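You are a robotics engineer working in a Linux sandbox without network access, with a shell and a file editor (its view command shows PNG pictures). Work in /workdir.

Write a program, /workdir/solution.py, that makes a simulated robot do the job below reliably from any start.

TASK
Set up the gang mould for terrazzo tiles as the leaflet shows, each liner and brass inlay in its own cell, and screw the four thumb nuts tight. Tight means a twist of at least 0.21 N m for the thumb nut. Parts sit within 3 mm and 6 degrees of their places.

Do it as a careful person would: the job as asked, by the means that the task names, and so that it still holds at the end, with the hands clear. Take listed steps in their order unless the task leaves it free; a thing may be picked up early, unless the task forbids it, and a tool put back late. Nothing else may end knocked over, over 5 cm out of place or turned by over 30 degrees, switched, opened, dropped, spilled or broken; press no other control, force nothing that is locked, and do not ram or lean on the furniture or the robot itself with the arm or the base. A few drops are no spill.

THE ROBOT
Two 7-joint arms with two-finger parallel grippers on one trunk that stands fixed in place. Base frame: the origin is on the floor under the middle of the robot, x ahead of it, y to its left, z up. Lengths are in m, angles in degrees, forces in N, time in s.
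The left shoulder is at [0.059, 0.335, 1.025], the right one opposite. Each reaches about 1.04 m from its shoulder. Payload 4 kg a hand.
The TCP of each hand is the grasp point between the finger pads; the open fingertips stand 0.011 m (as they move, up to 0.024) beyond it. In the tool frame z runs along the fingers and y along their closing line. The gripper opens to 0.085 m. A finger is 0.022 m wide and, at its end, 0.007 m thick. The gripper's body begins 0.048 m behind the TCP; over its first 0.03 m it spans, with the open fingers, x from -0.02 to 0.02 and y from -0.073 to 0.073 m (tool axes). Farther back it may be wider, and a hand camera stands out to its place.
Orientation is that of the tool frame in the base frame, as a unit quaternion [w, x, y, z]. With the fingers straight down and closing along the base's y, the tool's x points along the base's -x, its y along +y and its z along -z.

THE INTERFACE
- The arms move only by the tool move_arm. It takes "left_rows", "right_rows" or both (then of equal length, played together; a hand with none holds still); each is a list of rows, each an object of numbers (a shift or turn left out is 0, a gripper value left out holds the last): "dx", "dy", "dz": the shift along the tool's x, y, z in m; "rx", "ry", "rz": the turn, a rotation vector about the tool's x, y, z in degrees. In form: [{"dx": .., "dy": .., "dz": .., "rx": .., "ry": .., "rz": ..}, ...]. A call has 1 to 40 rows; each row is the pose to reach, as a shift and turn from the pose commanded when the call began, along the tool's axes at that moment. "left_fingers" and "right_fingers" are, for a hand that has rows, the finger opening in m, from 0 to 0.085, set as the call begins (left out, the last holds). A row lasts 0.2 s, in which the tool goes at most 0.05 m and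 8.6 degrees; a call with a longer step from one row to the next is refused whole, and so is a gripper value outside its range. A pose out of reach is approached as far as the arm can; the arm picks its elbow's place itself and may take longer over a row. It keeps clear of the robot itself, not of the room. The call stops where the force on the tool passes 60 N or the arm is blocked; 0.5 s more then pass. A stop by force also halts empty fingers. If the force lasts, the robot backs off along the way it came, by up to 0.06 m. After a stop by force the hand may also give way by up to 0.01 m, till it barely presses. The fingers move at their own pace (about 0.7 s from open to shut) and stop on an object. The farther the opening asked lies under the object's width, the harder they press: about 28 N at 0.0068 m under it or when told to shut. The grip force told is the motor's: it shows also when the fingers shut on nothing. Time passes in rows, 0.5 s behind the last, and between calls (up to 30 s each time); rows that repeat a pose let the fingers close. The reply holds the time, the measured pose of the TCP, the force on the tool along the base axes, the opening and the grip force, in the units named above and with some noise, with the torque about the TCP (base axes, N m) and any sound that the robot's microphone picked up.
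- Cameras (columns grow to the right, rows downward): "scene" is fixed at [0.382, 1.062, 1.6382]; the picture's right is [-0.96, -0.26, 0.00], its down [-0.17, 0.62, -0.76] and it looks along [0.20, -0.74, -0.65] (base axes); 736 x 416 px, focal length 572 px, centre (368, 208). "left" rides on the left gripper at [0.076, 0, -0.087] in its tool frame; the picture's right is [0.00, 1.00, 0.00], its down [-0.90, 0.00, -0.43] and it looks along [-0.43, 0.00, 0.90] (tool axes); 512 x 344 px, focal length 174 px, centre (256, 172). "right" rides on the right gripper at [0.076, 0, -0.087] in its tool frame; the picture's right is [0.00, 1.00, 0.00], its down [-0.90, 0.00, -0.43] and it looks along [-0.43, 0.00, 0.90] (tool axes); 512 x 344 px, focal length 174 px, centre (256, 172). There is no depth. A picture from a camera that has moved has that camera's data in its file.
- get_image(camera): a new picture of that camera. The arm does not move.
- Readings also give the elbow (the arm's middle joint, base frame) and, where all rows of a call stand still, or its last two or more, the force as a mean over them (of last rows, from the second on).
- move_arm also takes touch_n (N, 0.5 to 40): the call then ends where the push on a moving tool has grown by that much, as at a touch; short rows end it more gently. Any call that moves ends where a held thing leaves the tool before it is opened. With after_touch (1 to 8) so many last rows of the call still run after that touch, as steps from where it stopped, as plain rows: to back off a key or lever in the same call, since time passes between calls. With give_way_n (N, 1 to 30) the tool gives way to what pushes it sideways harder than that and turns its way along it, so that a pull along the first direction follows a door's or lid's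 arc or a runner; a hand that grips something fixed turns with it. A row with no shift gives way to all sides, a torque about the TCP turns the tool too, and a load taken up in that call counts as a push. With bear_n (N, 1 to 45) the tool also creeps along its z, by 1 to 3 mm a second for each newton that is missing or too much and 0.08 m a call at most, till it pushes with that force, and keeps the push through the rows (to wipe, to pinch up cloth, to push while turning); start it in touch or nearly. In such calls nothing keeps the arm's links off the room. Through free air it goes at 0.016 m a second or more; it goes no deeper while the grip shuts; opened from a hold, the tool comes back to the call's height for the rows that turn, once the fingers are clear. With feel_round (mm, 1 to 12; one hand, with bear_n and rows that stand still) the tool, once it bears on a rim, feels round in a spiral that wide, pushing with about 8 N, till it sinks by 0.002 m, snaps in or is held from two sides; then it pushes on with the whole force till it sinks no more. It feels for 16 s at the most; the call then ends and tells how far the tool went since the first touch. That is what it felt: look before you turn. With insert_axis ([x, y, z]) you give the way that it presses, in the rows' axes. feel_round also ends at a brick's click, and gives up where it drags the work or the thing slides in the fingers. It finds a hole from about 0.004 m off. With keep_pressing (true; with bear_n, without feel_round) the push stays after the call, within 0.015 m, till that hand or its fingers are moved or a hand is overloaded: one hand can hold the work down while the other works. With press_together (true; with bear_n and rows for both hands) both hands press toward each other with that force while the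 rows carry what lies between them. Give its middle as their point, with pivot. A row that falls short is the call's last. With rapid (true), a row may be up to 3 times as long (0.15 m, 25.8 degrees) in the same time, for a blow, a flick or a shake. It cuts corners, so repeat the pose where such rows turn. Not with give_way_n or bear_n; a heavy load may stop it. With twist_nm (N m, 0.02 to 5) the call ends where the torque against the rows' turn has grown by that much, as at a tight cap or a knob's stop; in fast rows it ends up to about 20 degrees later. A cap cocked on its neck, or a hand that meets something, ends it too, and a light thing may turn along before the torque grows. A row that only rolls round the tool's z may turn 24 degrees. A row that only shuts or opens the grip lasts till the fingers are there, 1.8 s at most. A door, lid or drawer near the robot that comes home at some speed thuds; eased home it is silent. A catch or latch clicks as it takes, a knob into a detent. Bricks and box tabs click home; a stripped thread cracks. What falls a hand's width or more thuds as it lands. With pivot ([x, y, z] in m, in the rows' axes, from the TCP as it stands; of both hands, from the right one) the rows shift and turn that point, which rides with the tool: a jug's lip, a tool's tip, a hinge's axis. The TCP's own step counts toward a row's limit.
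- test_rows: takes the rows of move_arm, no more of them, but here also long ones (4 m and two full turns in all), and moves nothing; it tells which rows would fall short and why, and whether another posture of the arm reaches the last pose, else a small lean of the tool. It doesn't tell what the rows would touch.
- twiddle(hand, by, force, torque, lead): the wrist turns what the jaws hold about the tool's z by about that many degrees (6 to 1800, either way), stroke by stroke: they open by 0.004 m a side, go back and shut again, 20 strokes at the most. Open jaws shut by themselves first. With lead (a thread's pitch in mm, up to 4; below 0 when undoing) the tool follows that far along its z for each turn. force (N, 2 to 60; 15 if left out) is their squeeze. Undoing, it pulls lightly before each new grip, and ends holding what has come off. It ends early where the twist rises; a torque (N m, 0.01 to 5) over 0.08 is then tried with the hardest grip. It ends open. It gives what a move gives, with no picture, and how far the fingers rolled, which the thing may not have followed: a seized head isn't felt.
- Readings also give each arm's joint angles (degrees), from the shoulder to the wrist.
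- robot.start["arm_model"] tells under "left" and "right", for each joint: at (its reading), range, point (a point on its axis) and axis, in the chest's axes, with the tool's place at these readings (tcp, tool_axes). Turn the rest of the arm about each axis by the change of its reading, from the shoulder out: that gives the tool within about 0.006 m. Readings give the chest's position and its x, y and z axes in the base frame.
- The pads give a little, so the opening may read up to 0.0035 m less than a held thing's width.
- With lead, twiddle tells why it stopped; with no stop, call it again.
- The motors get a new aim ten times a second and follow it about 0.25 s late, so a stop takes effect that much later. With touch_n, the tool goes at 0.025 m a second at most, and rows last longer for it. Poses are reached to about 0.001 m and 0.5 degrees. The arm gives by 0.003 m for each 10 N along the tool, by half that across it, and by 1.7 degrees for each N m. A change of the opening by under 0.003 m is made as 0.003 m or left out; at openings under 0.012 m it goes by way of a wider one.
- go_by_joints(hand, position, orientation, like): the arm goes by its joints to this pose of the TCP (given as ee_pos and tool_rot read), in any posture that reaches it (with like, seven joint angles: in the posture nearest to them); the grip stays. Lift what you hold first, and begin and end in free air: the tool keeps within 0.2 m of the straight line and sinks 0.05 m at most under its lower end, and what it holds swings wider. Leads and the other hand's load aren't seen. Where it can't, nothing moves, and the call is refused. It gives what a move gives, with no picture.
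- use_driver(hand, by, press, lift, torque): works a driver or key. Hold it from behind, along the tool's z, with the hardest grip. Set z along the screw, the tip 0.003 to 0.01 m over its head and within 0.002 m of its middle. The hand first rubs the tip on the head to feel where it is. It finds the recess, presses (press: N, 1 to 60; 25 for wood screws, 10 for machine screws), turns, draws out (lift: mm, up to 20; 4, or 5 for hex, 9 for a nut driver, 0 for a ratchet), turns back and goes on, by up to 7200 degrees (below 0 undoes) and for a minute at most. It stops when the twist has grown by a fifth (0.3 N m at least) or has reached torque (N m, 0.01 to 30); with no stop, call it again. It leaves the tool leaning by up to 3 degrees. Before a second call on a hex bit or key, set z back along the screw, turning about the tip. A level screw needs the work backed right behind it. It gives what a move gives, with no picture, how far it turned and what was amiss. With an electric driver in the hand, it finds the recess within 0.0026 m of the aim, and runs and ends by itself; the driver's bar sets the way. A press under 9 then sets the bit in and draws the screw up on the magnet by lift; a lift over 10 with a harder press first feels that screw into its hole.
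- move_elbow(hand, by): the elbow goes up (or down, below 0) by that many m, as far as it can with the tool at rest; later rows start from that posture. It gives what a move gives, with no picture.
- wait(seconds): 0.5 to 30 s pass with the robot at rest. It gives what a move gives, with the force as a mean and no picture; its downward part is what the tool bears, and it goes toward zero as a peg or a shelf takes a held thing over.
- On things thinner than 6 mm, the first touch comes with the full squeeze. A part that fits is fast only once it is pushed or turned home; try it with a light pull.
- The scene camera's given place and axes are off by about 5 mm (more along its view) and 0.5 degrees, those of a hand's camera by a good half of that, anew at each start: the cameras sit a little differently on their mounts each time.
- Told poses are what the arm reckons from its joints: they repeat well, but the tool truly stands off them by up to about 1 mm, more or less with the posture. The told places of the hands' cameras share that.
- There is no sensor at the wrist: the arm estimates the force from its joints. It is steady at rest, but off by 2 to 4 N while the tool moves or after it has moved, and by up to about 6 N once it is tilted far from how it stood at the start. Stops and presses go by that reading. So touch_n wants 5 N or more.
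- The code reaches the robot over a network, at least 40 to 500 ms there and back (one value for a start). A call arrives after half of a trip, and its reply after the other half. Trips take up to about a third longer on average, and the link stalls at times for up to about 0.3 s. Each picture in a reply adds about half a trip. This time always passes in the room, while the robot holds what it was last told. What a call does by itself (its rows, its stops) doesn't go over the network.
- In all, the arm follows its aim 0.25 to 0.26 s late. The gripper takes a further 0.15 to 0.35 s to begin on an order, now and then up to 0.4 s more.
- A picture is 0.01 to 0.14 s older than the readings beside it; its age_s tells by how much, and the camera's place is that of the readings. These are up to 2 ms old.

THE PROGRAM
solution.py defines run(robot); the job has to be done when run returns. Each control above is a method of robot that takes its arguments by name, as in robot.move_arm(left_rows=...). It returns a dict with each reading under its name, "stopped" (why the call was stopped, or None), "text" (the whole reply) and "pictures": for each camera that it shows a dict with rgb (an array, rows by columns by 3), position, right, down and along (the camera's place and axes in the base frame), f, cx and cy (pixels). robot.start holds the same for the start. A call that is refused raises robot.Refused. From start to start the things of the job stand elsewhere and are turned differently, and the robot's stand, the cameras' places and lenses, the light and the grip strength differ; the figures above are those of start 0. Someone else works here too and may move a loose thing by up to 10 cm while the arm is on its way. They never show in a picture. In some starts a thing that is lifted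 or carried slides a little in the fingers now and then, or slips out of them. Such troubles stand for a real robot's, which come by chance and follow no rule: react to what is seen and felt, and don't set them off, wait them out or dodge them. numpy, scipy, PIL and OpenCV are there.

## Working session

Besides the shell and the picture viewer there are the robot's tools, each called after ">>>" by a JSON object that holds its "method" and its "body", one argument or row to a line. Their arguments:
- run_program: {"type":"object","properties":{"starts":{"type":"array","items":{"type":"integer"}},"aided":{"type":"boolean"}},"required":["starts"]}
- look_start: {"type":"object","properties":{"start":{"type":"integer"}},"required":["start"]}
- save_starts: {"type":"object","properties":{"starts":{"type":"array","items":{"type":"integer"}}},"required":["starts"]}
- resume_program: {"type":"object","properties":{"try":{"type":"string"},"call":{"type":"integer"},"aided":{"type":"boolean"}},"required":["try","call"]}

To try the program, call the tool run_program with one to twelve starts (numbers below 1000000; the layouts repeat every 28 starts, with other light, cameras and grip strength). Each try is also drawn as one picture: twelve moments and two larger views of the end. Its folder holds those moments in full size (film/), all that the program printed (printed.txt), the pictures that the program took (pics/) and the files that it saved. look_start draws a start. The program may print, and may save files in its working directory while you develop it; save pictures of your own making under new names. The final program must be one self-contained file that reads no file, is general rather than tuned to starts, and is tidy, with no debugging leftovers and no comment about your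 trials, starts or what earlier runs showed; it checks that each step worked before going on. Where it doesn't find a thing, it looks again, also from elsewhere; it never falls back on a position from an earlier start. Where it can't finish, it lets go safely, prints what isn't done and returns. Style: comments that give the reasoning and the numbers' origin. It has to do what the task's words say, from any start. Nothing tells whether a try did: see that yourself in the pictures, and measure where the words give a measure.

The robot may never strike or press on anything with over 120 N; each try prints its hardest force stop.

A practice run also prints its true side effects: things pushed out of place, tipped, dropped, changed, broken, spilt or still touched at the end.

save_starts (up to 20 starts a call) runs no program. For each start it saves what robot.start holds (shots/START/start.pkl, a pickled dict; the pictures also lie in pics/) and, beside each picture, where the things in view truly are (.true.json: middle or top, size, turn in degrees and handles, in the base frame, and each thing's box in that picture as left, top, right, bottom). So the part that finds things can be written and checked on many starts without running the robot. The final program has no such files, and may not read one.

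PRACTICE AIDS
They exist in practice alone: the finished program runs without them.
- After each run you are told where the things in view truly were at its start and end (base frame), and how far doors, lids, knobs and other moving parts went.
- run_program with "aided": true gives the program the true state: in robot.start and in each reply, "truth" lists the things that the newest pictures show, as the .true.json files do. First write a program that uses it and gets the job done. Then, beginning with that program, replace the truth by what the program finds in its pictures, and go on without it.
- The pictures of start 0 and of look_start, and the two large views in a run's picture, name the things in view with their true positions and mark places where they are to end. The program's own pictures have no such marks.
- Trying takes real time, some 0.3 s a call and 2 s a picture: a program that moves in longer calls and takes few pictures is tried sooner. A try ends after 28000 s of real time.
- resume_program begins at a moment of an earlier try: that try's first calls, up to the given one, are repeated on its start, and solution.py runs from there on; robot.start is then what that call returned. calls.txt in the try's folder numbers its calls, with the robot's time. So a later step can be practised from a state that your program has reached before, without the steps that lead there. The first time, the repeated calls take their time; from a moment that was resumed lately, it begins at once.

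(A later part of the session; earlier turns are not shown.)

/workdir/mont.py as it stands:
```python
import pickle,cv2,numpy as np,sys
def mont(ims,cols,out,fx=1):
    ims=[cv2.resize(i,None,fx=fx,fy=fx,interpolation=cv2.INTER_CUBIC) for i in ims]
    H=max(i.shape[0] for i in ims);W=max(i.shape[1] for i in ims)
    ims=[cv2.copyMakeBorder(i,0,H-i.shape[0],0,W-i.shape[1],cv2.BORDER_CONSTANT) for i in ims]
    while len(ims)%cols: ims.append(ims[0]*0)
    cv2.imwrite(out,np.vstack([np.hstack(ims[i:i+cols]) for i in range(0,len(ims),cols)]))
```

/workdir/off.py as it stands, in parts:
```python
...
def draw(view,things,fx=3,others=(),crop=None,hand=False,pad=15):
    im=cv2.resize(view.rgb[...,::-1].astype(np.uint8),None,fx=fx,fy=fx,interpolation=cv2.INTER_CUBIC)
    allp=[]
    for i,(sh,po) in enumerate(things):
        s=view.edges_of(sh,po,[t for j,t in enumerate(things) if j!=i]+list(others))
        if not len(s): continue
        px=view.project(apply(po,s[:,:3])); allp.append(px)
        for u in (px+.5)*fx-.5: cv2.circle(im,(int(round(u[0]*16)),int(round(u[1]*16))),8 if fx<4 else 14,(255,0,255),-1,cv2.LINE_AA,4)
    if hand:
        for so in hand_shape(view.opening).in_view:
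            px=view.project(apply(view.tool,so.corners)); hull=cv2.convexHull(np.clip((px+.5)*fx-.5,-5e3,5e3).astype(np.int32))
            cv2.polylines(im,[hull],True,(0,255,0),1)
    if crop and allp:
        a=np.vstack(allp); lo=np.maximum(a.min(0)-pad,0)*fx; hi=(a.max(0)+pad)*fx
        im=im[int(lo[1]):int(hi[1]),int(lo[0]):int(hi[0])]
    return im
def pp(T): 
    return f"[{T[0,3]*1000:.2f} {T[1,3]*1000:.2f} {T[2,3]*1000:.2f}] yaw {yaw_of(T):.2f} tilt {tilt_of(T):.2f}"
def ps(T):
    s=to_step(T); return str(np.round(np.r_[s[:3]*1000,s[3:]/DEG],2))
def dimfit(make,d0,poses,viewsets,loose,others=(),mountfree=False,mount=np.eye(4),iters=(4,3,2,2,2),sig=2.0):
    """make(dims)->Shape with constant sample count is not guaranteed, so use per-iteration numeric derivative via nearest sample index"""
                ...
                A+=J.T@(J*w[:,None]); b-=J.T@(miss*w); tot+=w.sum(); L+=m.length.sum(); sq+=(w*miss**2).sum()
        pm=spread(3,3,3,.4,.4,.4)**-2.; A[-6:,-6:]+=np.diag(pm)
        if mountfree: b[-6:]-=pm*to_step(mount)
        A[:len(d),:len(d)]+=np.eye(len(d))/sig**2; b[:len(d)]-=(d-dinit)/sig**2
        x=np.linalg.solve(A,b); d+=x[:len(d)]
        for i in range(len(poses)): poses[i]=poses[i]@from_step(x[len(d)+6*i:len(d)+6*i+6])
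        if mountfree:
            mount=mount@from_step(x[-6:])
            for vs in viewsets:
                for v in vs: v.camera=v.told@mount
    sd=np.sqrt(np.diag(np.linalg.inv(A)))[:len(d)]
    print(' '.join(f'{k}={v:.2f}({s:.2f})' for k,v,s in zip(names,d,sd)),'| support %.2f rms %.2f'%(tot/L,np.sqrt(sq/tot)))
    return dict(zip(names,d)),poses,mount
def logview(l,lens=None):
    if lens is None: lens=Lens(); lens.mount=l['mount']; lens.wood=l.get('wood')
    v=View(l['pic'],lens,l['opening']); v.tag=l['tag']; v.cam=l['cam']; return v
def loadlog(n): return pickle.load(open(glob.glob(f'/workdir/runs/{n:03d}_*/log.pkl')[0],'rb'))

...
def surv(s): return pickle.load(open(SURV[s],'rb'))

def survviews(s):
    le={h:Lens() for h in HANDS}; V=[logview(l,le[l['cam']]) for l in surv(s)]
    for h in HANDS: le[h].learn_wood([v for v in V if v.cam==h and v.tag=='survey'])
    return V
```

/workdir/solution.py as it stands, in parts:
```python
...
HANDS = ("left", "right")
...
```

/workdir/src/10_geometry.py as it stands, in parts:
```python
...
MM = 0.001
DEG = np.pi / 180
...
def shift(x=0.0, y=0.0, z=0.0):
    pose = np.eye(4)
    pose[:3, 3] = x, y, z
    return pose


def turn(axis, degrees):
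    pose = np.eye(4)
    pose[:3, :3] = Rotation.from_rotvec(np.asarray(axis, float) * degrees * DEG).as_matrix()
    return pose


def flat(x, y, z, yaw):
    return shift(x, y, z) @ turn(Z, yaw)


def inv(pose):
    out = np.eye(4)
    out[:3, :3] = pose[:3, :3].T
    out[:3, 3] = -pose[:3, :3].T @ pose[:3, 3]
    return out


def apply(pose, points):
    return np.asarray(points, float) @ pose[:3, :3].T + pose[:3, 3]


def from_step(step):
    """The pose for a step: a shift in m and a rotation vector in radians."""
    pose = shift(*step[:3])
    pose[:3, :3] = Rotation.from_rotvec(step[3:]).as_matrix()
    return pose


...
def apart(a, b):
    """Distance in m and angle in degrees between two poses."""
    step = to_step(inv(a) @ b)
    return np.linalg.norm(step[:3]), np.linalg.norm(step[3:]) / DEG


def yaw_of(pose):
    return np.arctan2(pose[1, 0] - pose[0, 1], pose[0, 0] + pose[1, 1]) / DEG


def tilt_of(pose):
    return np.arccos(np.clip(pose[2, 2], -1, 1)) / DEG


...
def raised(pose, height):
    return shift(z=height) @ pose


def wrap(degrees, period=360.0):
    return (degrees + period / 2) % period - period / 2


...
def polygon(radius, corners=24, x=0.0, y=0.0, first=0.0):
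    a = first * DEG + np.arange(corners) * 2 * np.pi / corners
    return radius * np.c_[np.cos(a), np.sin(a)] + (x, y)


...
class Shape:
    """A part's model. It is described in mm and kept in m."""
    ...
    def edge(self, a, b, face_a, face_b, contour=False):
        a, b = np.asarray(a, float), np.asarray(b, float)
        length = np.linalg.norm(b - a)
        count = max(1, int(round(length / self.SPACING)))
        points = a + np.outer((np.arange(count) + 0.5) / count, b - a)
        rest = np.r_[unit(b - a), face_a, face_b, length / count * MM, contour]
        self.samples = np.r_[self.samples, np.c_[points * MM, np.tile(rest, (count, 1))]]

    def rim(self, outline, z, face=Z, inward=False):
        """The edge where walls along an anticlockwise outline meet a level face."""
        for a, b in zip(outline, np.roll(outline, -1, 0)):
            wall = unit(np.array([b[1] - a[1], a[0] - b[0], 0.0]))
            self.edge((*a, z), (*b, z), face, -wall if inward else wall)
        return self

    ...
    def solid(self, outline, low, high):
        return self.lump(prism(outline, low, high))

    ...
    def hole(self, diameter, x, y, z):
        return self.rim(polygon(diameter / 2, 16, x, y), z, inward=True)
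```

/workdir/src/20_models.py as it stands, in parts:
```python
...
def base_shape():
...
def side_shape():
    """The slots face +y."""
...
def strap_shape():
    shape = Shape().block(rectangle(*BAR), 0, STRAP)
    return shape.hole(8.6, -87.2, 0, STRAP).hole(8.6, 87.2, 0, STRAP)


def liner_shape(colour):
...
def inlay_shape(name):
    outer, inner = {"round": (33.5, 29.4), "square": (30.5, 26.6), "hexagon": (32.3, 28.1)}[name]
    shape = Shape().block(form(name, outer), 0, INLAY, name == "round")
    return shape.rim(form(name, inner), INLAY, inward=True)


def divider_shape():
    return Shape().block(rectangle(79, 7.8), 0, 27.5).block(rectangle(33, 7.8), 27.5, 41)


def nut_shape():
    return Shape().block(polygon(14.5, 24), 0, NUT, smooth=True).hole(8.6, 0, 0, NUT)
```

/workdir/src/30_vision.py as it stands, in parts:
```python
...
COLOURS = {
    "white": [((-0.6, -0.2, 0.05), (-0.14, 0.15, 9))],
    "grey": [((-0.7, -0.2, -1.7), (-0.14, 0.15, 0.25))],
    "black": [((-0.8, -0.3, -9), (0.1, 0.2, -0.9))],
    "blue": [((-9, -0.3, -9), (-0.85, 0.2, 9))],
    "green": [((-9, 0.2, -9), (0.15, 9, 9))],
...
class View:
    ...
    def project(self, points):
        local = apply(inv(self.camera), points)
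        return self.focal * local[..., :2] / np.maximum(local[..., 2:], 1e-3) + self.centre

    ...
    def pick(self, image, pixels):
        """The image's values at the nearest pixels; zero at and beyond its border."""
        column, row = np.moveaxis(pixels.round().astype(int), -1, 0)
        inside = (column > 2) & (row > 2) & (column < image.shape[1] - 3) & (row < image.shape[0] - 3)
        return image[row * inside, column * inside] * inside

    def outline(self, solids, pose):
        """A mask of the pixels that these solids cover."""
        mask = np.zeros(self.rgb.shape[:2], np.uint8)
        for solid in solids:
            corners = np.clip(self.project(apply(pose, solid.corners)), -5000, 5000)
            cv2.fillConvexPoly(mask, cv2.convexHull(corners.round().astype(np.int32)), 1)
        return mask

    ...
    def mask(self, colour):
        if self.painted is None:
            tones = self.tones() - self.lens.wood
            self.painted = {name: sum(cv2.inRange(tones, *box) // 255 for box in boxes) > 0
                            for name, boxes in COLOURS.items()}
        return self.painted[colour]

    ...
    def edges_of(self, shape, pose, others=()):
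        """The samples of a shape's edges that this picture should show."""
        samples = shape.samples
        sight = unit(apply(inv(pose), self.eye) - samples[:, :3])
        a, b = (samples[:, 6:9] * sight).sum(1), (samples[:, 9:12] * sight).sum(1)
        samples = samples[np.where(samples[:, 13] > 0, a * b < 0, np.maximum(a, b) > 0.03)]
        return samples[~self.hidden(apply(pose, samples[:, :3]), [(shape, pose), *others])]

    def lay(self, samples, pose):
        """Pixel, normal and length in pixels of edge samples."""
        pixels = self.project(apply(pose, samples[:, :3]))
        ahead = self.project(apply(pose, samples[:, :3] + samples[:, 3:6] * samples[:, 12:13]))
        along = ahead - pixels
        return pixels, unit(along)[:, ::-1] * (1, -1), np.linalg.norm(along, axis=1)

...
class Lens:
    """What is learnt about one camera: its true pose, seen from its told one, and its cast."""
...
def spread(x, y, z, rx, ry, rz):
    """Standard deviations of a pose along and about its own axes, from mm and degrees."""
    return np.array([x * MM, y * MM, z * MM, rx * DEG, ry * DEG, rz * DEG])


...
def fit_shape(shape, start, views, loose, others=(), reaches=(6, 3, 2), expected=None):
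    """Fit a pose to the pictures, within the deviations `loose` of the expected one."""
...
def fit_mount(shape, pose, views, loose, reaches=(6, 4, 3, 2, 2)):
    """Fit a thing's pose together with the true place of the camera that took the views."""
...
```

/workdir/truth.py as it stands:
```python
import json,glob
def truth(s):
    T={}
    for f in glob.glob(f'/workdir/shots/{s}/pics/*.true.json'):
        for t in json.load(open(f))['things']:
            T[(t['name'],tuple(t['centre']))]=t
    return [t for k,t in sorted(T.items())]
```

View /workdir/v/a.png

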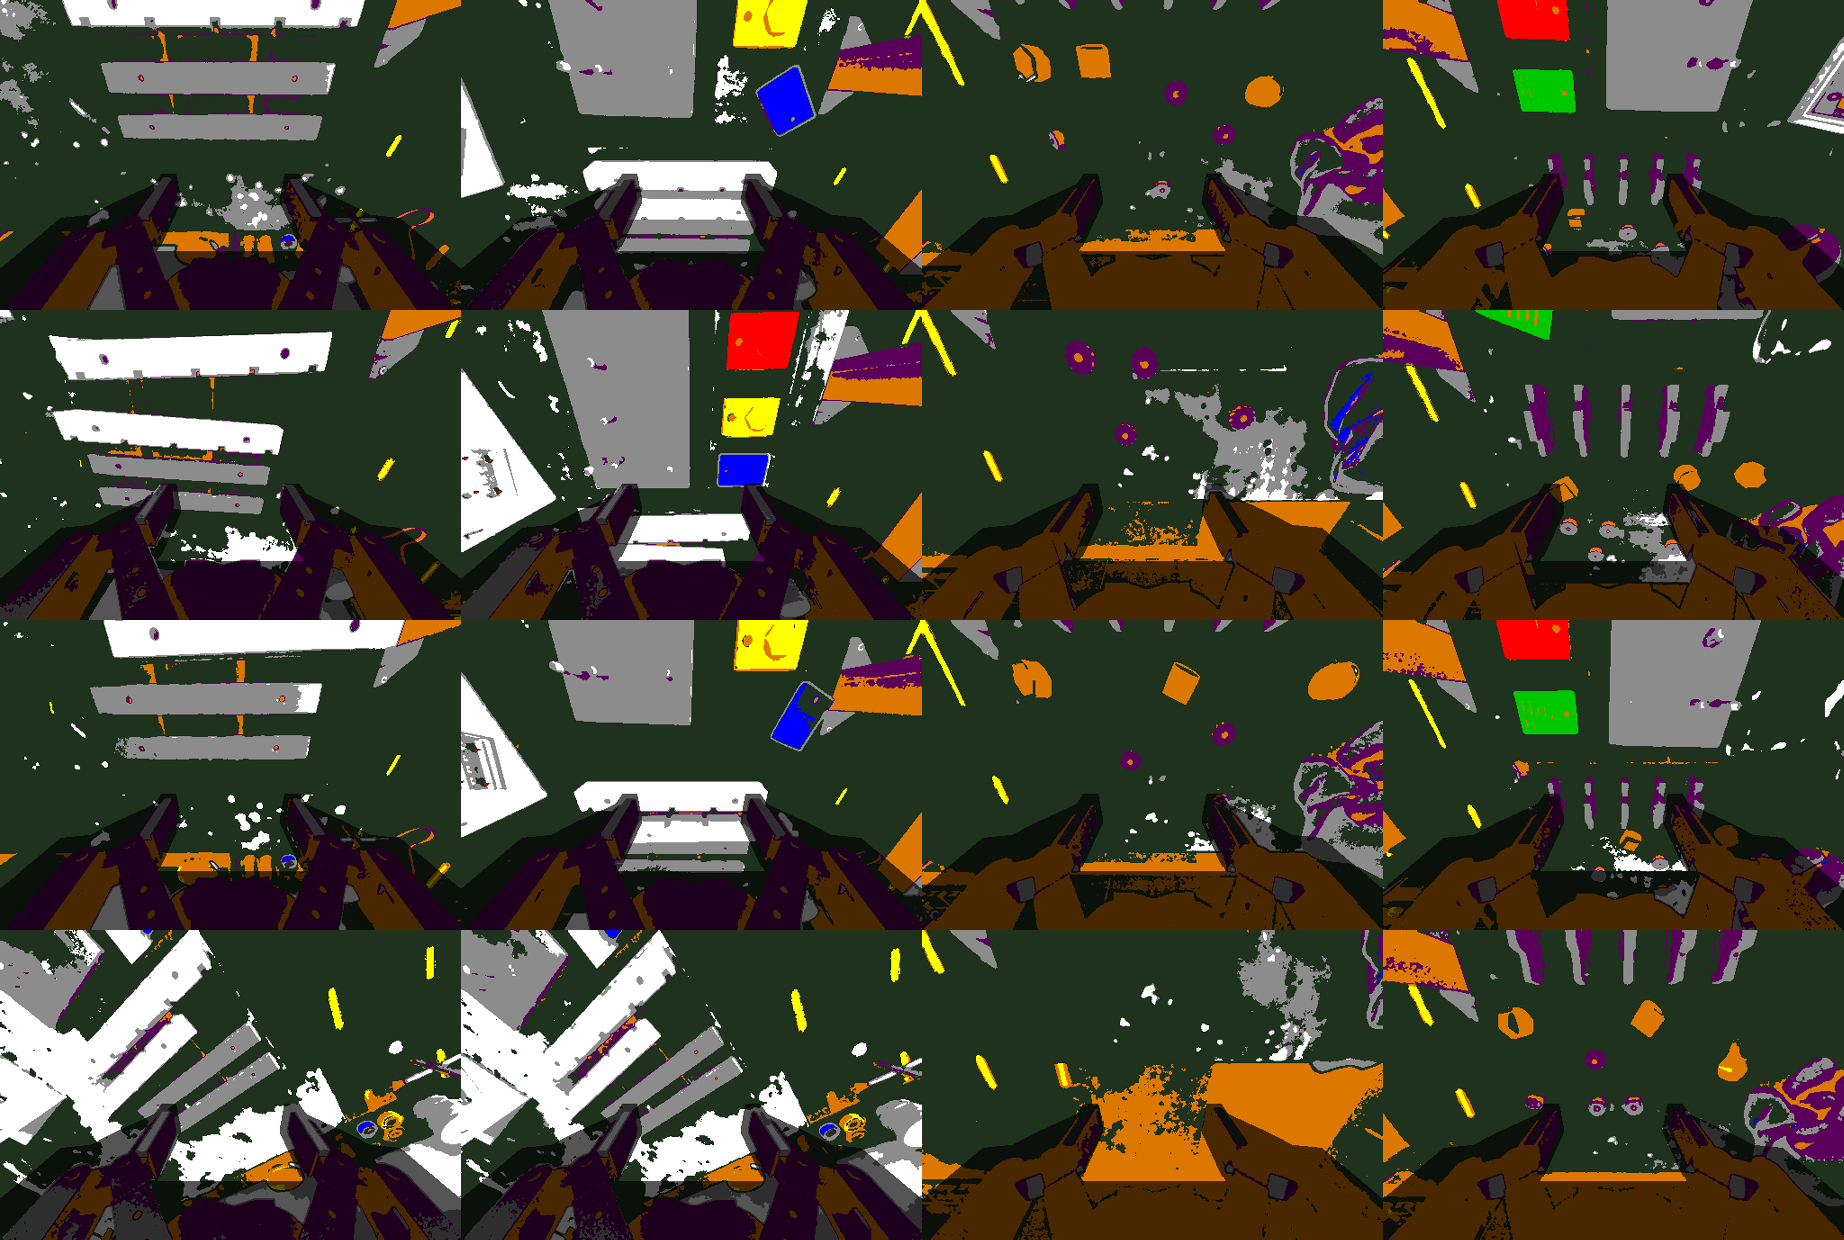

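```bash
cd /workdir; head -12 runs/009_start24/calls.txt | cut -c1-400; python3 - <<'EOF'
from off import *
for s in (24,8):
    st=pickle.load(open(f'shots/{s}/start.pkl','rb'))
    print([st[k] for k in ('left_ee_pos','left_joint angles','right_ee_pos','right_joint angles')])
    for l in surv(s): print(l['cam'],l['J'],np.round(l['T'][:3,3],3),np.round(apart(l['T'],l['aim']),3),l['t'])
EOF
head -8 runs/009_start8/calls.txt | cut -c1-400
```

```text
1 3.2 s move_arm
2 6.3 s move_arm
3 6.4 s get_image
4 7.3 s move_arm
5 7.4 s get_image
6 8.2 s move_arm
7 8.3 s get_image
8 9.2 s move_arm
9 9.3 s get_image
10 10.2 s move_arm
11 10.3 s get_image
12 13.9 s move_arm
[[0.5371, 0.3368, 1.0097], [28.6, 29.2, 47.8, 82.9, -21.7, 77.4, -159.8], [0.5011, -0.2087, 0.9889], [-15.1, 31.1, -48.7, 86.8, 23.9, 73.2, 143.4]]
left [13.0, 79.3, 115.6, 68.8, -88.7, 117.3, -175.1] [0.615 0.491 0.928] [ 0.13  36.512] 6.3
left [13.1, 79.3, 115.5, 68.8, -88.7, 117.2, -175.5] [0.616 0.492 0.927] [ 0.078 35.999] 7.3
left [13.2, 79.3, 115.5, 69.0, -88.6, 117.2, -175.5] [0.615 0.491 0.927] [ 0.155 35.898] 8.2
left [13.6, 79.4, 115.5, 70.1, -88.7, 117.0, -175.1] [0.614 0.489 0.926] [ 0.264 35.902] 9.2
left [14.2, 79.5, 115.4, 70.6, -88.5, 117.0, -175.4] [0.614 0.485 0.925] [ 0.377 35.491] 10.2
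left [45.2, 81.9, 98.2, 70.9, -98.2, 85.3, -173.8] [0.743 0.154 0.837] [0.001 0.204] 13.9
left [45.5, 75.8, 87.4, 71.8, -89.5, 76.9, -175.0] [0.742 0.154 0.836] [4.60000e-02 1.37522e+02] 15.0
left [45.6, 75.8, 87.4, 71.9, -89.5, 76.8, -175.0] [0.742 0.154 0.836] [4.10000e-02 1.32664e+02] 17.6
right [-29.6, 59.8, -18.9, 42.6, 16.5, 79.6, 106.7] [ 0.67  -0.596  0.872] [0.001 0.229] 20.8
right [-21.4, 53.1, -19.0, 57.4, 16.0, 71.5, 94.5] [ 0.67  -0.476  0.873] [0.    0.362] 22.5
right [-10.9, 50.7, -18.8, 62.5, 15.7, 68.9, 83.0] [ 0.67  -0.356  0.873] [0.001 0.344] 24.3
right [0.7, 52.1, -18.4, 59.5, 15.2, 70.8, 72.5] [ 0.67  -0.236  0.872] [0.001 0.362] 26.0
right [12.8, 56.3, -17.6, 50.0, 15.0, 75.6, 63.3] [ 0.67  -0.116  0.872] [0.001 0.362] 27.8
right [24.8, 71.9, -27.5, 26.7, 27.2, 62.5, 120.8] [0.766 0.089 0.842] [0.034 2.741] 30.8
right [31.1, 56.2, -8.1, 63.5, 10.6, 31.3, 15.5] [0.692 0.116 0.837] [9.0000e-03 3.6783e+01] 34.4
right [11.3, 74.8, -71.1, 59.3, 85.8, 55.2, -36.0] [0.712 0.125 0.842] [8.00000e-03 1.07375e+02] 38.5
[[0.456, 0.0567, 1.01], [22.3, 26.6, -19.2, 80.2, 8.8, 74.7, 138.1], [0.4899, -0.4231, 1.0722], [30.7, 27.9, 70.0, 81.7, -26.0, 88.4, -142.1]]
left [-21.4, 58.4, 7.1, 43.2, -6.2, 78.9, 116.3] [0.67  0.596 0.873] [0.    0.353] 7.0
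left [-10.8, 51.7, 6.3, 57.6, -5.0, 71.0, 106.4] [0.67  0.476 0.873] [0.    0.256] 8.9
left [1.0, 49.2, 7.6, 62.8, -6.0, 68.4, 96.2] [0.67  0.356 0.873] [0.001 0.269] 10.8
left [11.7, 50.2, 6.8, 60.7, -5.4, 69.5, 84.6] [0.67  0.236 0.873] [0.001 0.256] 12.7
left [22.0, 54.7, 7.6, 51.1, -6.6, 74.6, 74.2] [0.67  0.116 0.873] [0.    0.199] 14.6
left [26.6, 63.4, -7.0, 43.2, 7.1, 53.4, 128.2] [ 0.745 -0.052  0.836] [0.001 0.283] 17.8
left [41.9, 52.6, 21.8, 74.5, -35.0, 28.2, 14.1] [ 0.697 -0.048  0.836] [0.001 0.256] 22.6
left [49.8, 60.5, 44.7, 61.7, -52.2, 49.1, -73.0] [ 0.708 -0.067  0.846] [0.    0.398] 26.1
right [19.0, 73.6, 118.5, 90.2, -71.3, 117.1, -175.7] [ 0.499 -0.49   0.967] [ 0.222 14.291] 31.6
right [19.1, 73.6, 118.4, 90.7, -71.7, 116.8, -175.6] [ 0.5   -0.49   0.965] [ 0.194 14.299] 32.7
right [19.0, 74.2, 119.1, 90.9, -72.2, 117.5, -175.4] [ 0.5   -0.489  0.964] [ 0.235 14.299] 33.9
right [19.2, 74.3, 119.0, 91.1, -72.2, 117.3, -175.5] [ 0.5   -0.488  0.963] [ 0.317 14.299] 35.0
right [19.7, 74.5, 119.0, 91.2, -72.3, 117.3, -175.8] [ 0.502 -0.485  0.962] [ 0.415 14.296] 36.3
right [30.1, 79.4, 119.0, 92.5, -82.9, 117.4, -175.7] [ 0.559 -0.386  0.93 ] [ 0.361 43.578] 38.0
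right [30.3, 79.4, 119.0, 92.9, -82.8, 117.4, -175.6] [ 0.558 -0.385  0.93 ] [  0.337 100.921] 39.2
right [30.2, 79.4, 119.0, 93.0, -82.7, 117.3, -175.3] [ 0.557 -0.386  0.93 ] [  0.357 171.394] 41.2
1 2.9 s move_arm
2 7.0 s move_arm
3 7.1 s get_image
4 8.9 s move_arm
5 9.1 s get_image
6 10.8 s move_arm
7 10.9 s get_image
8 12.7 s move_arm
```

```bash
cd /workdir; python3 - <<'EOF'
p='/workdir/src/30_vision.py'; s=open(p).read()
s=s.replace('''    "white": [((-0.6, -0.2, 0.05), (-0.14, 0.15, 9))],
    "grey": [((-0.7, -0.2, -1.7), (-0.14, 0.15, 0.25))],
    "black": [((-0.8, -0.3, -9), (0.1, 0.2, -0.9))],
    "blue": [((-9, -0.3, -9), (-0.85, 0.2, 9))],''','''    "white": [((-0.6, -0.2, 0.18), (-0.16, 0.15, 9))],
    "grey": [((-0.7, -0.2, -1.7), (-0.17, 0.15, 0.15))],
    "dark": [((-0.7, -0.3, -9), (0.08, 0.2, -0.42))],
    "blue": [((-9, -0.3, -9), (-0.72, 0.2, 9))],''')
open(p,'w').write(s)
EOF
cat > src/25_kinds.py <<'EOF'


class Kind:
    """A sort of part: its model, colour and count, and the turn that leaves it looking the same."""

    def __init__(self, name, shape, colour, count, period):
        self.name, self.shape, self.colour, self.count, self.period = name, shape, colour, count, period
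        self.corners = np.concatenate([solid.corners for solid in shape.solids])
        self.size = np.ptp(self.corners, axis=0)
        self.middle = self.size * (0, 0, 0.5)
        self.rivals = [self]   # the kinds that only a close look tells from this one


BASE = Kind("base", base_shape(), "grey", 1, 360)
SIDES = Kind("slotted side", side_shape(), "white", 2, 360)
STRAPS = Kind("strap", strap_shape(), "grey", 2, 180)
DIVIDERS = Kind("divider", divider_shape(), "dark", 5, 180)
NUTS = Kind("thumb nut", nut_shape(), "dark", 4, 0)
LINERS = {colour: Kind(colour + " liner", liner_shape(colour), colour, 1, 360) for colour in CELLS}
INLAYS = {colour: Kind(name + " inlay", inlay_shape(name), "brass", 1,
                       {"round": 0, "square": 90, "hexagon": 60}[name])
          for colour, name in FORMS.items()}
for inlay in INLAYS.values():
    inlay.rivals = list(INLAYS.values())
EOF
cat > src/35_find.py <<'EOF'


# ---------------------------------------------------------------------------
# Finding parts: colour says where to try, the edges say what lies there and how
# ---------------------------------------------------------------------------

TABLE = 0.740                        # the bench's top
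BOARD = TABLE + 9 * MM               # the boards on which the small parts are laid out
LEVELS = (TABLE, BOARD, BOARD + 8 * MM)   # the third is the rack's battens
BENCH = np.array([(0.47, -0.72), (0.95, 0.76)])   # the part of it that the hands can reach
CELL = 2 * MM                        # grid of the colour maps
FOUND = 0.22                         # least merit of a true find


def colour_map(colour, views, area, z):
    """For each place at height z, the share of the pictures that show this colour there."""
    xs, ys = (np.arange(low, high, CELL) for low, high in area.T)
    points = np.stack([*np.meshgrid(xs, ys), np.full((len(ys), len(xs)), z)], -1)
    hits, total = np.zeros((2, len(ys), len(xs)), np.float32)
    for view in views:
        pixels = view.project(points)
        # Near pictures count most: they are the sharpest and show the least sheen.
        weight = view.pick(view.free, pixels) / ((points - view.eye) ** 2).sum(-1) ** 3
        hits += weight * view.pick(view.mask(colour), pixels)
        total += weight
    return hits / np.maximum(total, 1.0), points


def footprint(kind, yaw):
    """A filter that answers 1 to a patch with the kind's outline and nothing around it."""
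    half = int(np.hypot(*kind.size[:2]) / 2 / CELL) + 6
    corners = apply(turn(Z, yaw), kind.corners)[:, :2] / CELL + half
    inside = np.zeros((2 * half + 1,) * 2, np.uint8)
    cv2.fillConvexPoly(inside, cv2.convexHull(corners.round().astype(np.int32)), 1)
    ring = cv2.dilate(inside, np.ones((11, 11))) - cv2.dilate(inside, np.ones((3, 3)))
    return (inside / inside.sum() - 0.7 * ring / ring.sum()).astype(np.float32)


def guesses(kind, views, area, count, taken=()):
    """Level poses at which the kind's colour fills its outline, best first."""
    oblong = kind.size[:2].max() > 1.3 * kind.size[:2].min()
    yaws = np.arange(0, 180, max(3.0, 0.6 / kind.size[:2].max())) if oblong else [0.0]
    top = PLATE * MM if kind is BASE else kind.size[2] * (1.0 if kind.size[0] > 0.2 else 0.7)
    levels = [TABLE] if kind is BASE else LEVELS[::2] if kind.size[0] > 0.2 else [BOARD]
    best = None
    for level in levels:
        seen, points = colour_map(kind.colour, views, area, level + top)
        for other, pose in taken:
            local = apply(inv(pose), points)[..., :2]
            seen[(np.abs(local) < other.size[:2] / 2 + 2 * MM).all(-1)] = 0
        for yaw in yaws:
            score = cv2.filter2D(seen, -1, footprint(kind, yaw), borderType=cv2.BORDER_CONSTANT)
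            layer = np.stack([score, np.full_like(score, yaw), np.full_like(score, level)], -1)
            best = layer if best is None else np.where(layer[..., :1] > best[..., :1], layer, best)
    poses = []
    while len(poses) < count and best[..., 0].max() > 0.25:
        at = np.unravel_index(best[..., 0].argmax(), seen.shape)
        poses.append(flat(*points[at][:2], best[at][2], best[at][1]))
        local = apply(inv(poses[-1]), points)[..., :2]
        best[(np.abs(local) < 0.7 * kind.size[:2] + 3 * MM).all(-1), 0] = 0
    return poses


def best_views(kind, pose, views, count):
    """The pictures that show the most of a part's edges."""
    lengths = [view.lay(view.edges_of(kind.shape, pose), pose)[2].sum() for view in views]
    return [views[i] for i in np.argsort(lengths)[::-1][:count] if lengths[i] > 0.2 * max(lengths)]


def merit(kind, fit, views):
    """Edge support, lowered where the part's outline is not filled by its colour."""
    shares = []
    for view in views:
        covered = (view.outline(kind.shape.solids, fit.pose) > 0) & view.free
        shares.append((view.mask(kind.colour)[covered].sum(), covered.sum()))
    hits, total = np.sum(shares, 0)
    return fit.support * min(1.0, 0.2 + hits / max(total, 1))


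def variants(kind, guess):
    """The poses that a colour patch leaves open: other turns, and a lean on a board's edge."""
    if kind.size[0] > 0.07 or kind.period == 360:
        yaws = [0, 180] if kind.period == 360 else [0]
    else:
        yaws = np.arange(0, max(kind.period, 1), 20)
    poses = [guess @ turn(Z, yaw) for yaw in yaws]
    if kind.size[0] < 0.07:
        middle = shift(*apply(guess, kind.middle))
        lean = np.arcsin(11 * MM / kind.size[0]) / DEG   # one edge up on the board
        poses += [raised(middle @ turn(axis, lean) @ inv(middle) @ pose, -2 * MM)
                  for pose in poses for axis in (X, -X, Y, -Y)]
    return poses


def leeway(kind, tilt):
    """How freely a fit may move a part; a round one has no turn to find."""
    return spread(6, 6, 6, tilt, tilt, 10 if kind.period else 0.01)


def settle(kind, pose, views, others, reaches=(3, 2, 1.5)):
    """The finished fit; a part that hardly leans is taken to lie flat."""
    fit = fit_shape(kind.shape, pose, views, leeway(kind, 8), others, reaches)
    if tilt_of(fit.pose) < (2.5 if kind.size[0] > 0.2 else 6):
        middle = apply(fit.pose, kind.middle)
        level = flat(*(middle - kind.middle), yaw_of(fit.pose))
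        fit = fit_shape(kind.shape, level, views, leeway(kind, 0.05), others, reaches[-2:])
    return fit


def identify(kinds, guess, views, others):
    """The best of these kinds at a guessed place: its merit, the kind and its pose."""
    views = best_views(kinds[0], guess, views, 3)
    if not views:
        return 0.0, kinds[0], guess
    rough = [(fit_shape(kind.shape, pose, views[:2], leeway(kind, 8), others, (5, 3)), kind)
             for kind in kinds for pose in variants(kind, guess)]
    rough.sort(key=lambda entry: -entry[0].support)
    fine = [(settle(kind, fit.pose, views, others), kind) for fit, kind in rough[:4]]
    return max(((merit(kind, fit, views), kind, fit.pose) for fit, kind in fine),
               key=lambda entry: entry[0])
EOF
cat > t8.py <<'EOF'
from off import *
from truth import truth
import time,sys
def cal(V):
    g=guesses(BASE,[v for v in V if v.tag=='survey'],BENCH,2)
    m,k,po=max((identify([BASE],p,V,()) for p in g),key=lambda e:e[0])
    for h in HANDS:
        vs=best_views(BASE,po,[v for v in V if v.cam==h],5)
        po=flat(po[0,3],po[1,3],TABLE,yaw_of(po))
        p2=fit_mount(BASE.shape,po,vs,spread(5,5,0.3,0.05,0.05,2)); print('  ',h,pp(p2),ps(vs[0].lens.mount))
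    return p2
for s in map(int,sys.argv[1:]):
    V=survviews(s); t0=time.time(); T=truth(s)
    b=cal(V); taken=[(BASE,b)]
    print(s,'base',[ (t['centre'],t['yaw']) for t in T if 'base' in t['name']],round(time.time()-t0,1))
    S=[v for v in V if v.tag=='survey']
    for kinds in ([SIDES],[STRAPS],*[[k] for k in LINERS.values()],[DIVIDERS],list(INLAYS.values()),[NUTS]):
        n=sum(k.count for k in kinds); t0=time.time(); out=[]
        R=[identify(kinds,g,S,[(k.shape,p) for k,p in taken if np.linalg.norm(p[:3,3]-g[:3,3])<0.2]) for g in guesses(kinds[0],S,BENCH,n+2,taken)]
        R.sort(key=lambda e:-e[0])
        for i,(m,k,p) in enumerate(R):
            if i>=n: out.append(f'[x {m:.2f}]'); continue
            taken.append((k,p)); c=apply(p,k.middle)
            tt=min(T,key=lambda t:np.linalg.norm(c-t['centre'])); e=(c-tt['centre'])*1000
            if np.linalg.norm(e)>15: out.append(f'{m:.2f} ?{np.round(c*1000)} t{tilt_of(p):.0f}'); continue
            ey=wrap(yaw_of(p)-tt['yaw'],k.period or 1e-6)
            out.append(f"{m:.2f}"+(f" {k.name[:3]}!={tt['name']}" if k.name.split()[-1] not in tt['name'] or ('inlay' in k.name and k.name!=tt['name']) else '')+(f' e{np.round(e,1)} y{ey:.1f}' if abs(e).max()>1.6 or abs(ey)>2 else '')+(f" t{tilt_of(p):.0f}/{tt['tilt']}" if tt['tilt'] or tilt_of(p)>1 else ''))
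        print(f'  {kinds[0].name[:7]} {time.time()-t0:.1f}s:',' | '.join(out))
EOF
OMP_NUM_THREADS=1 python3 t8.py 0 3
```

```text
   left [753.48 24.72 740.63] yaw -88.93 tilt 0.10 [-2.03 -2.15  2.72  0.17  0.26 -0.05]
   right [752.92 25.02 740.37] yaw -89.09 tilt 0.06 [-0.17  1.81  0.41 -0.14 -0.32  0.21]
0 base [([0.754, 0.025, 0.767], -89.0)] 1.5
  slotted 1.8s: 0.63 | 0.29 ?[704. 260. 755.] t9 | [x 0.13] | [x 0.08]
  strap 1.6s: 0.64 | 0.63 t3/0 | [x 0.12] | [x 0.11]
  red lin 0.5s: 0.32 e[ 1.1  0.3 -3.4] y-2.3 t0/13
  blue li 0.6s: 0.58 | [x 0.15]
  green l 0.5s: 0.62 e[-1.6  0.5 -2.3] y0.2
  yellow  0.5s: 0.57 ?[590.  83. 757.] t0
  divider 0.7s: 0.52 | 0.34 e[-5.7  0.4  0.1] y8.8 | 0.27 ?[ 581. -194.  754.] t6 | 0.16 ?[ 938. -453.  763.] t10 | 0.15 ?[517.  27. 766.] t0 | [x 0.08] | [x 0.06]
  round i 1.9s: 0.67 | 0.63 e[-0.6  1.2  1.7] y1.4 t23/22 | 0.53 t7/0 | [x 0.26] | [x 0.13]
  thumb n 0.7s: 0.55 ?[ 723. -404.  750.] t0 | 0.54 ?[ 683. -340.  759.] t0 | 0.48 ?[ 760. -474.  749.] t0 | 0.32 ?[ 537. -359.  748.] t8 | [x 0.22] | [x 0.19]
   left [739.26 -56.24 740.41] yaw -91.64 tilt 0.09 [-0.02  0.37 -1.64 -0.09 -0.1  -0.05]
   right [739.58 -55.90 740.65] yaw -91.87 tilt 0.06 [-0.51  0.07 -2.69 -0.21  0.14  0.14]
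3 base [([0.74, -0.057, 0.767], -92.0)] 1.4
  slotted 1.8s: 0.57 | 0.37 ?[700. 166. 751.] t18 | [x 0.12] | [x 0.06]
  strap 1.5s: 0.57 | 0.51 | [x 0.18] | [x 0.13]
  red lin 0.5s: 0.47 e[ 0.1  2.  -0.6] y-0.1
  blue li 0.8s: 0.55 | [x 0.15] | [x 0.08]
  green l 0.6s: 0.49 e[-0.   1.8 -0.5] y-0.3
  yellow  0.5s: 0.46 ?[591. -17. 763.] t8
  divider 0.7s: 0.35 e[-1.   2.  -2.6] y-0.2 | 0.33 e[-2.   2.5 -2.2] y1.0 t9/0 | 0.23 e[-6.2  3.3  0.8] y-2.4 t11/0 | 0.23 ?[663. 713. 781.] t0 | 0.15 ?[516. -36. 767.] t13 | [x 0.14] | [x 0.07]
  round i 1.9s: 0.55 t9/0 | 0.47 e[ 0.4  1.9 -1.5] y1.8 t18/18 | 0.45 | [x 0.21] | [x 0.11]
  thumb n 0.7s: 0.50 ?[ 686. -565.  745.] t20 | 0.47 ?[ 698. -414.  758.] t0 | 0.38 ?[ 769. -467.  753.] t22 | 0.24 ?[ 537. -475.  746.] t9 | [x 0.22] | [x 0.17]
```

```bash
cd /workdir; cat > t9.py <<'EOF'
from off import *
from truth import truth
import sys
exec(open('t8.py').read().split('for s in map')[0])
s=int(sys.argv[1]); V=survviews(s); b=cal(V); S=[v for v in V if v.tag=='survey']
ims=[]
for col,z in (('dark',0.749+0.028),('dark',0.759),('white',0.785),('white',0.768),('grey',0.765),('brass',0.762)):
    m,_=colour_map(col,S,BENCH,z); ims.append((m[::-1,:]*255).astype(np.uint8)[...,None].repeat(3,2))
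mont(ims,6,'v/a.png',fx=1.2)
EOF
python3 t9.py 3
```

```text
   left [739.26 -56.24 740.41] yaw -91.64 tilt 0.09 [-0.02  0.37 -1.64 -0.09 -0.1  -0.05]
   right [739.58 -55.90 740.65] yaw -91.87 tilt 0.06 [-0.51  0.07 -2.69 -0.21  0.14  0.14]
```

View /workdir/v/a.png

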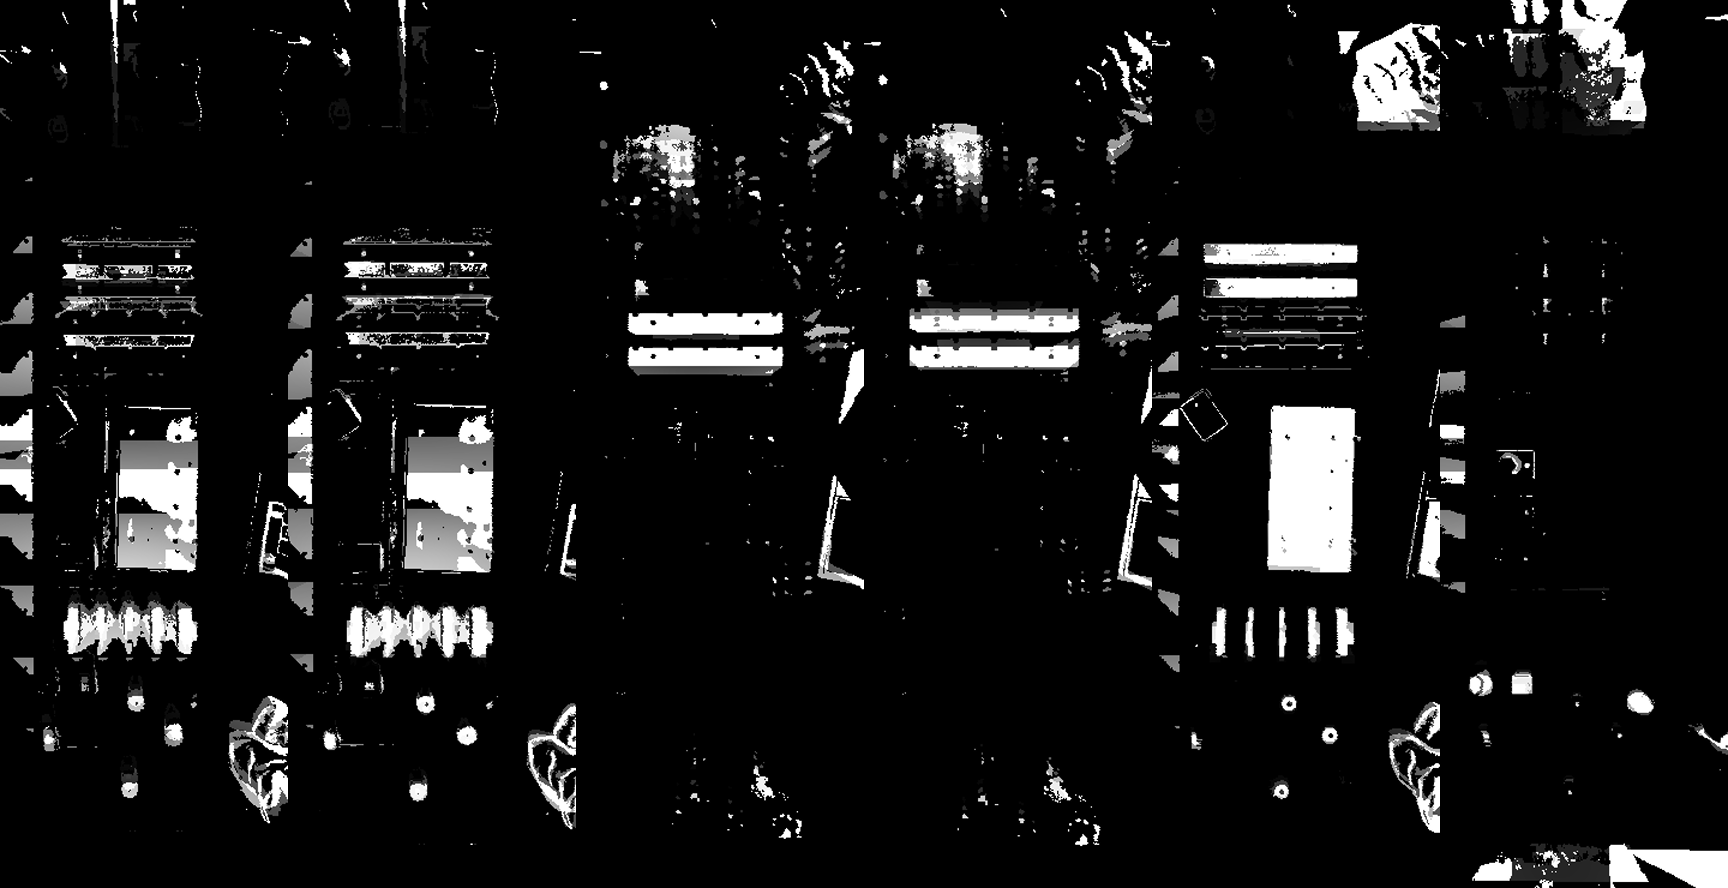

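```bash
cd /workdir; python3 - <<'EOF'
from off import *
L=loadlog(7); ims=[]
def crop(i,p,r=32):
    v=logview(L[i]); u=v.project(np.array(p)).round().astype(int)
    if not (r<u[0]<512-r and r<u[1]<344-r): return
    im=v.rgb[u[1]-r:u[1]+r,u[0]-r:u[0]+r,::-1]; im=((im/255.)**0.6*255).astype(np.uint8)
    ims.append(cv2.resize(im,(384,384),interpolation=cv2.INTER_CUBIC))
for i in (43,44,45,46,47):
    crop(i,(.723,-.404,.756),24); crop(i,(.760,-.474,.748),24)
for i in (30,31,32,33,34): crop(i,(.635,-.195,.765),60)
mont(ims[:15],5,'v/a.png')
EOF
```

```text
(no output)
```

View /workdir/v/a.png

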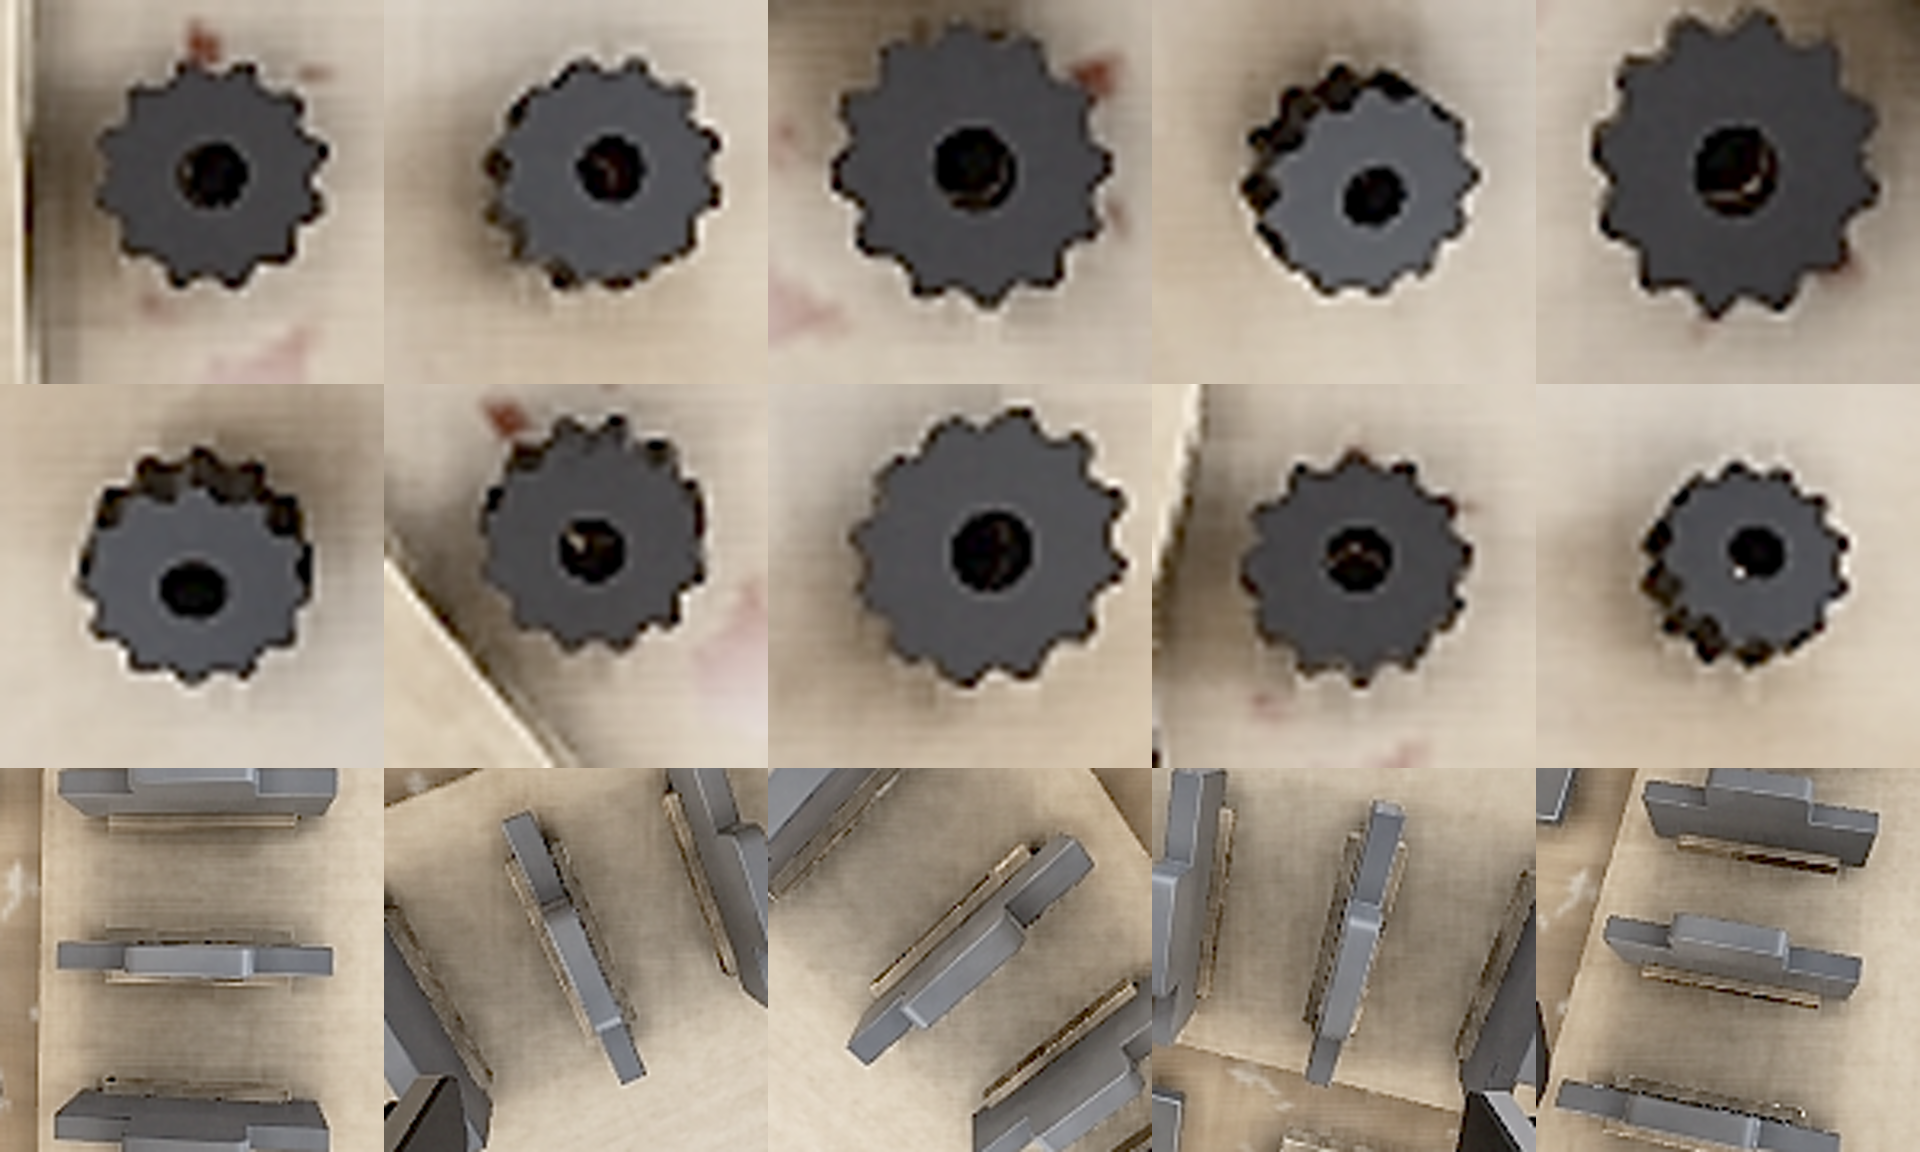

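```bash
cd /workdir; python3 - <<'EOF'
p='/workdir/off.py'; s=open(p).read()
s=s.replace("""            for vs in viewsets:
                for v in vs: v.camera=v.told@mount
""","""            for vs in viewsets:
                for v in vs: v.lens.mount=mount
""").replace("view.rgb[...,::-1].astype(np.uint8)","np.ascontiguousarray(view.rgb[...,::-1])")
open(p,'w').write(s)
EOF
cat > t10.py <<'EOF'
from off import *
L=loadlog(7); le=Lens(); le.mount=from_step(np.array([-0.5e-3,2.0e-3,1.0e-3,-.05*DEG,-.2*DEG,.1*DEG]))
V=[logview(l,le) for l in L[43:48]+L[30:35]]
def star(d):
    o=np.stack([polygon(d['t'],12),polygon(d['v'],12,first=15)],1).reshape(-1,2)
    return Shape().rim(o,14).rim(o,d['z0'],-Z).solid(polygon(d['v'],12,first=15),d['z0'],14).hole(d['h'],0,0,14)
d=dict(t=15.8,v=13.8,h=9,z0=2); P=[];VS=[]
for x,y,z in ((.723,-.404,.744),(.760,-.474,.740),(.683,-.340,.749)):
    fs=[fit_shape(star(d),flat(x,y,z,a),V[:5],spread(3,3,4,.1,.1,6),reaches=(4,3,2,1.5)) for a in (0,7.5,15,22.5)]
    f=max(fs,key=lambda f:f.support); print(pp(f.pose),[round(f.support,2) for f in fs])
    for v in V[:5]:
        if len(v.edges_of(star(d),f.pose))>60: P.append(f.pose); VS.append([v])
d,P,_=dimfit(star,d,P,VS,spread(.7,.7,.7,.1,.1,2),iters=(2,2,2,1.5,1.5),sig=2)
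mont([cv2.resize(draw(vs[0],[(star(d),p)],fx=6,crop=True,pad=6),(300,300)) for p,vs in zip(P,VS)],6,'v/a.png')
EOF
python3 t10.py
```

```text
[723.77 -404.36 738.57] yaw 11.30 tilt 0.01 [np.float64(0.58), np.float64(0.58), np.float64(0.58), np.float64(0.58)]
[760.21 -475.11 739.00] yaw 15.87 tilt 0.02 [np.float64(0.61), np.float64(0.61), np.float64(0.61), np.float64(0.61)]
[682.14 -339.54 748.30] yaw 9.55 tilt 0.02 [np.float64(0.45), np.float64(0.45), np.float64(0.45), np.float64(0.35)]
t=15.70(0.09) v=13.20(0.07) h=8.83(0.12) z0=3.09(0.28) | support 0.62 rms 0.20
```

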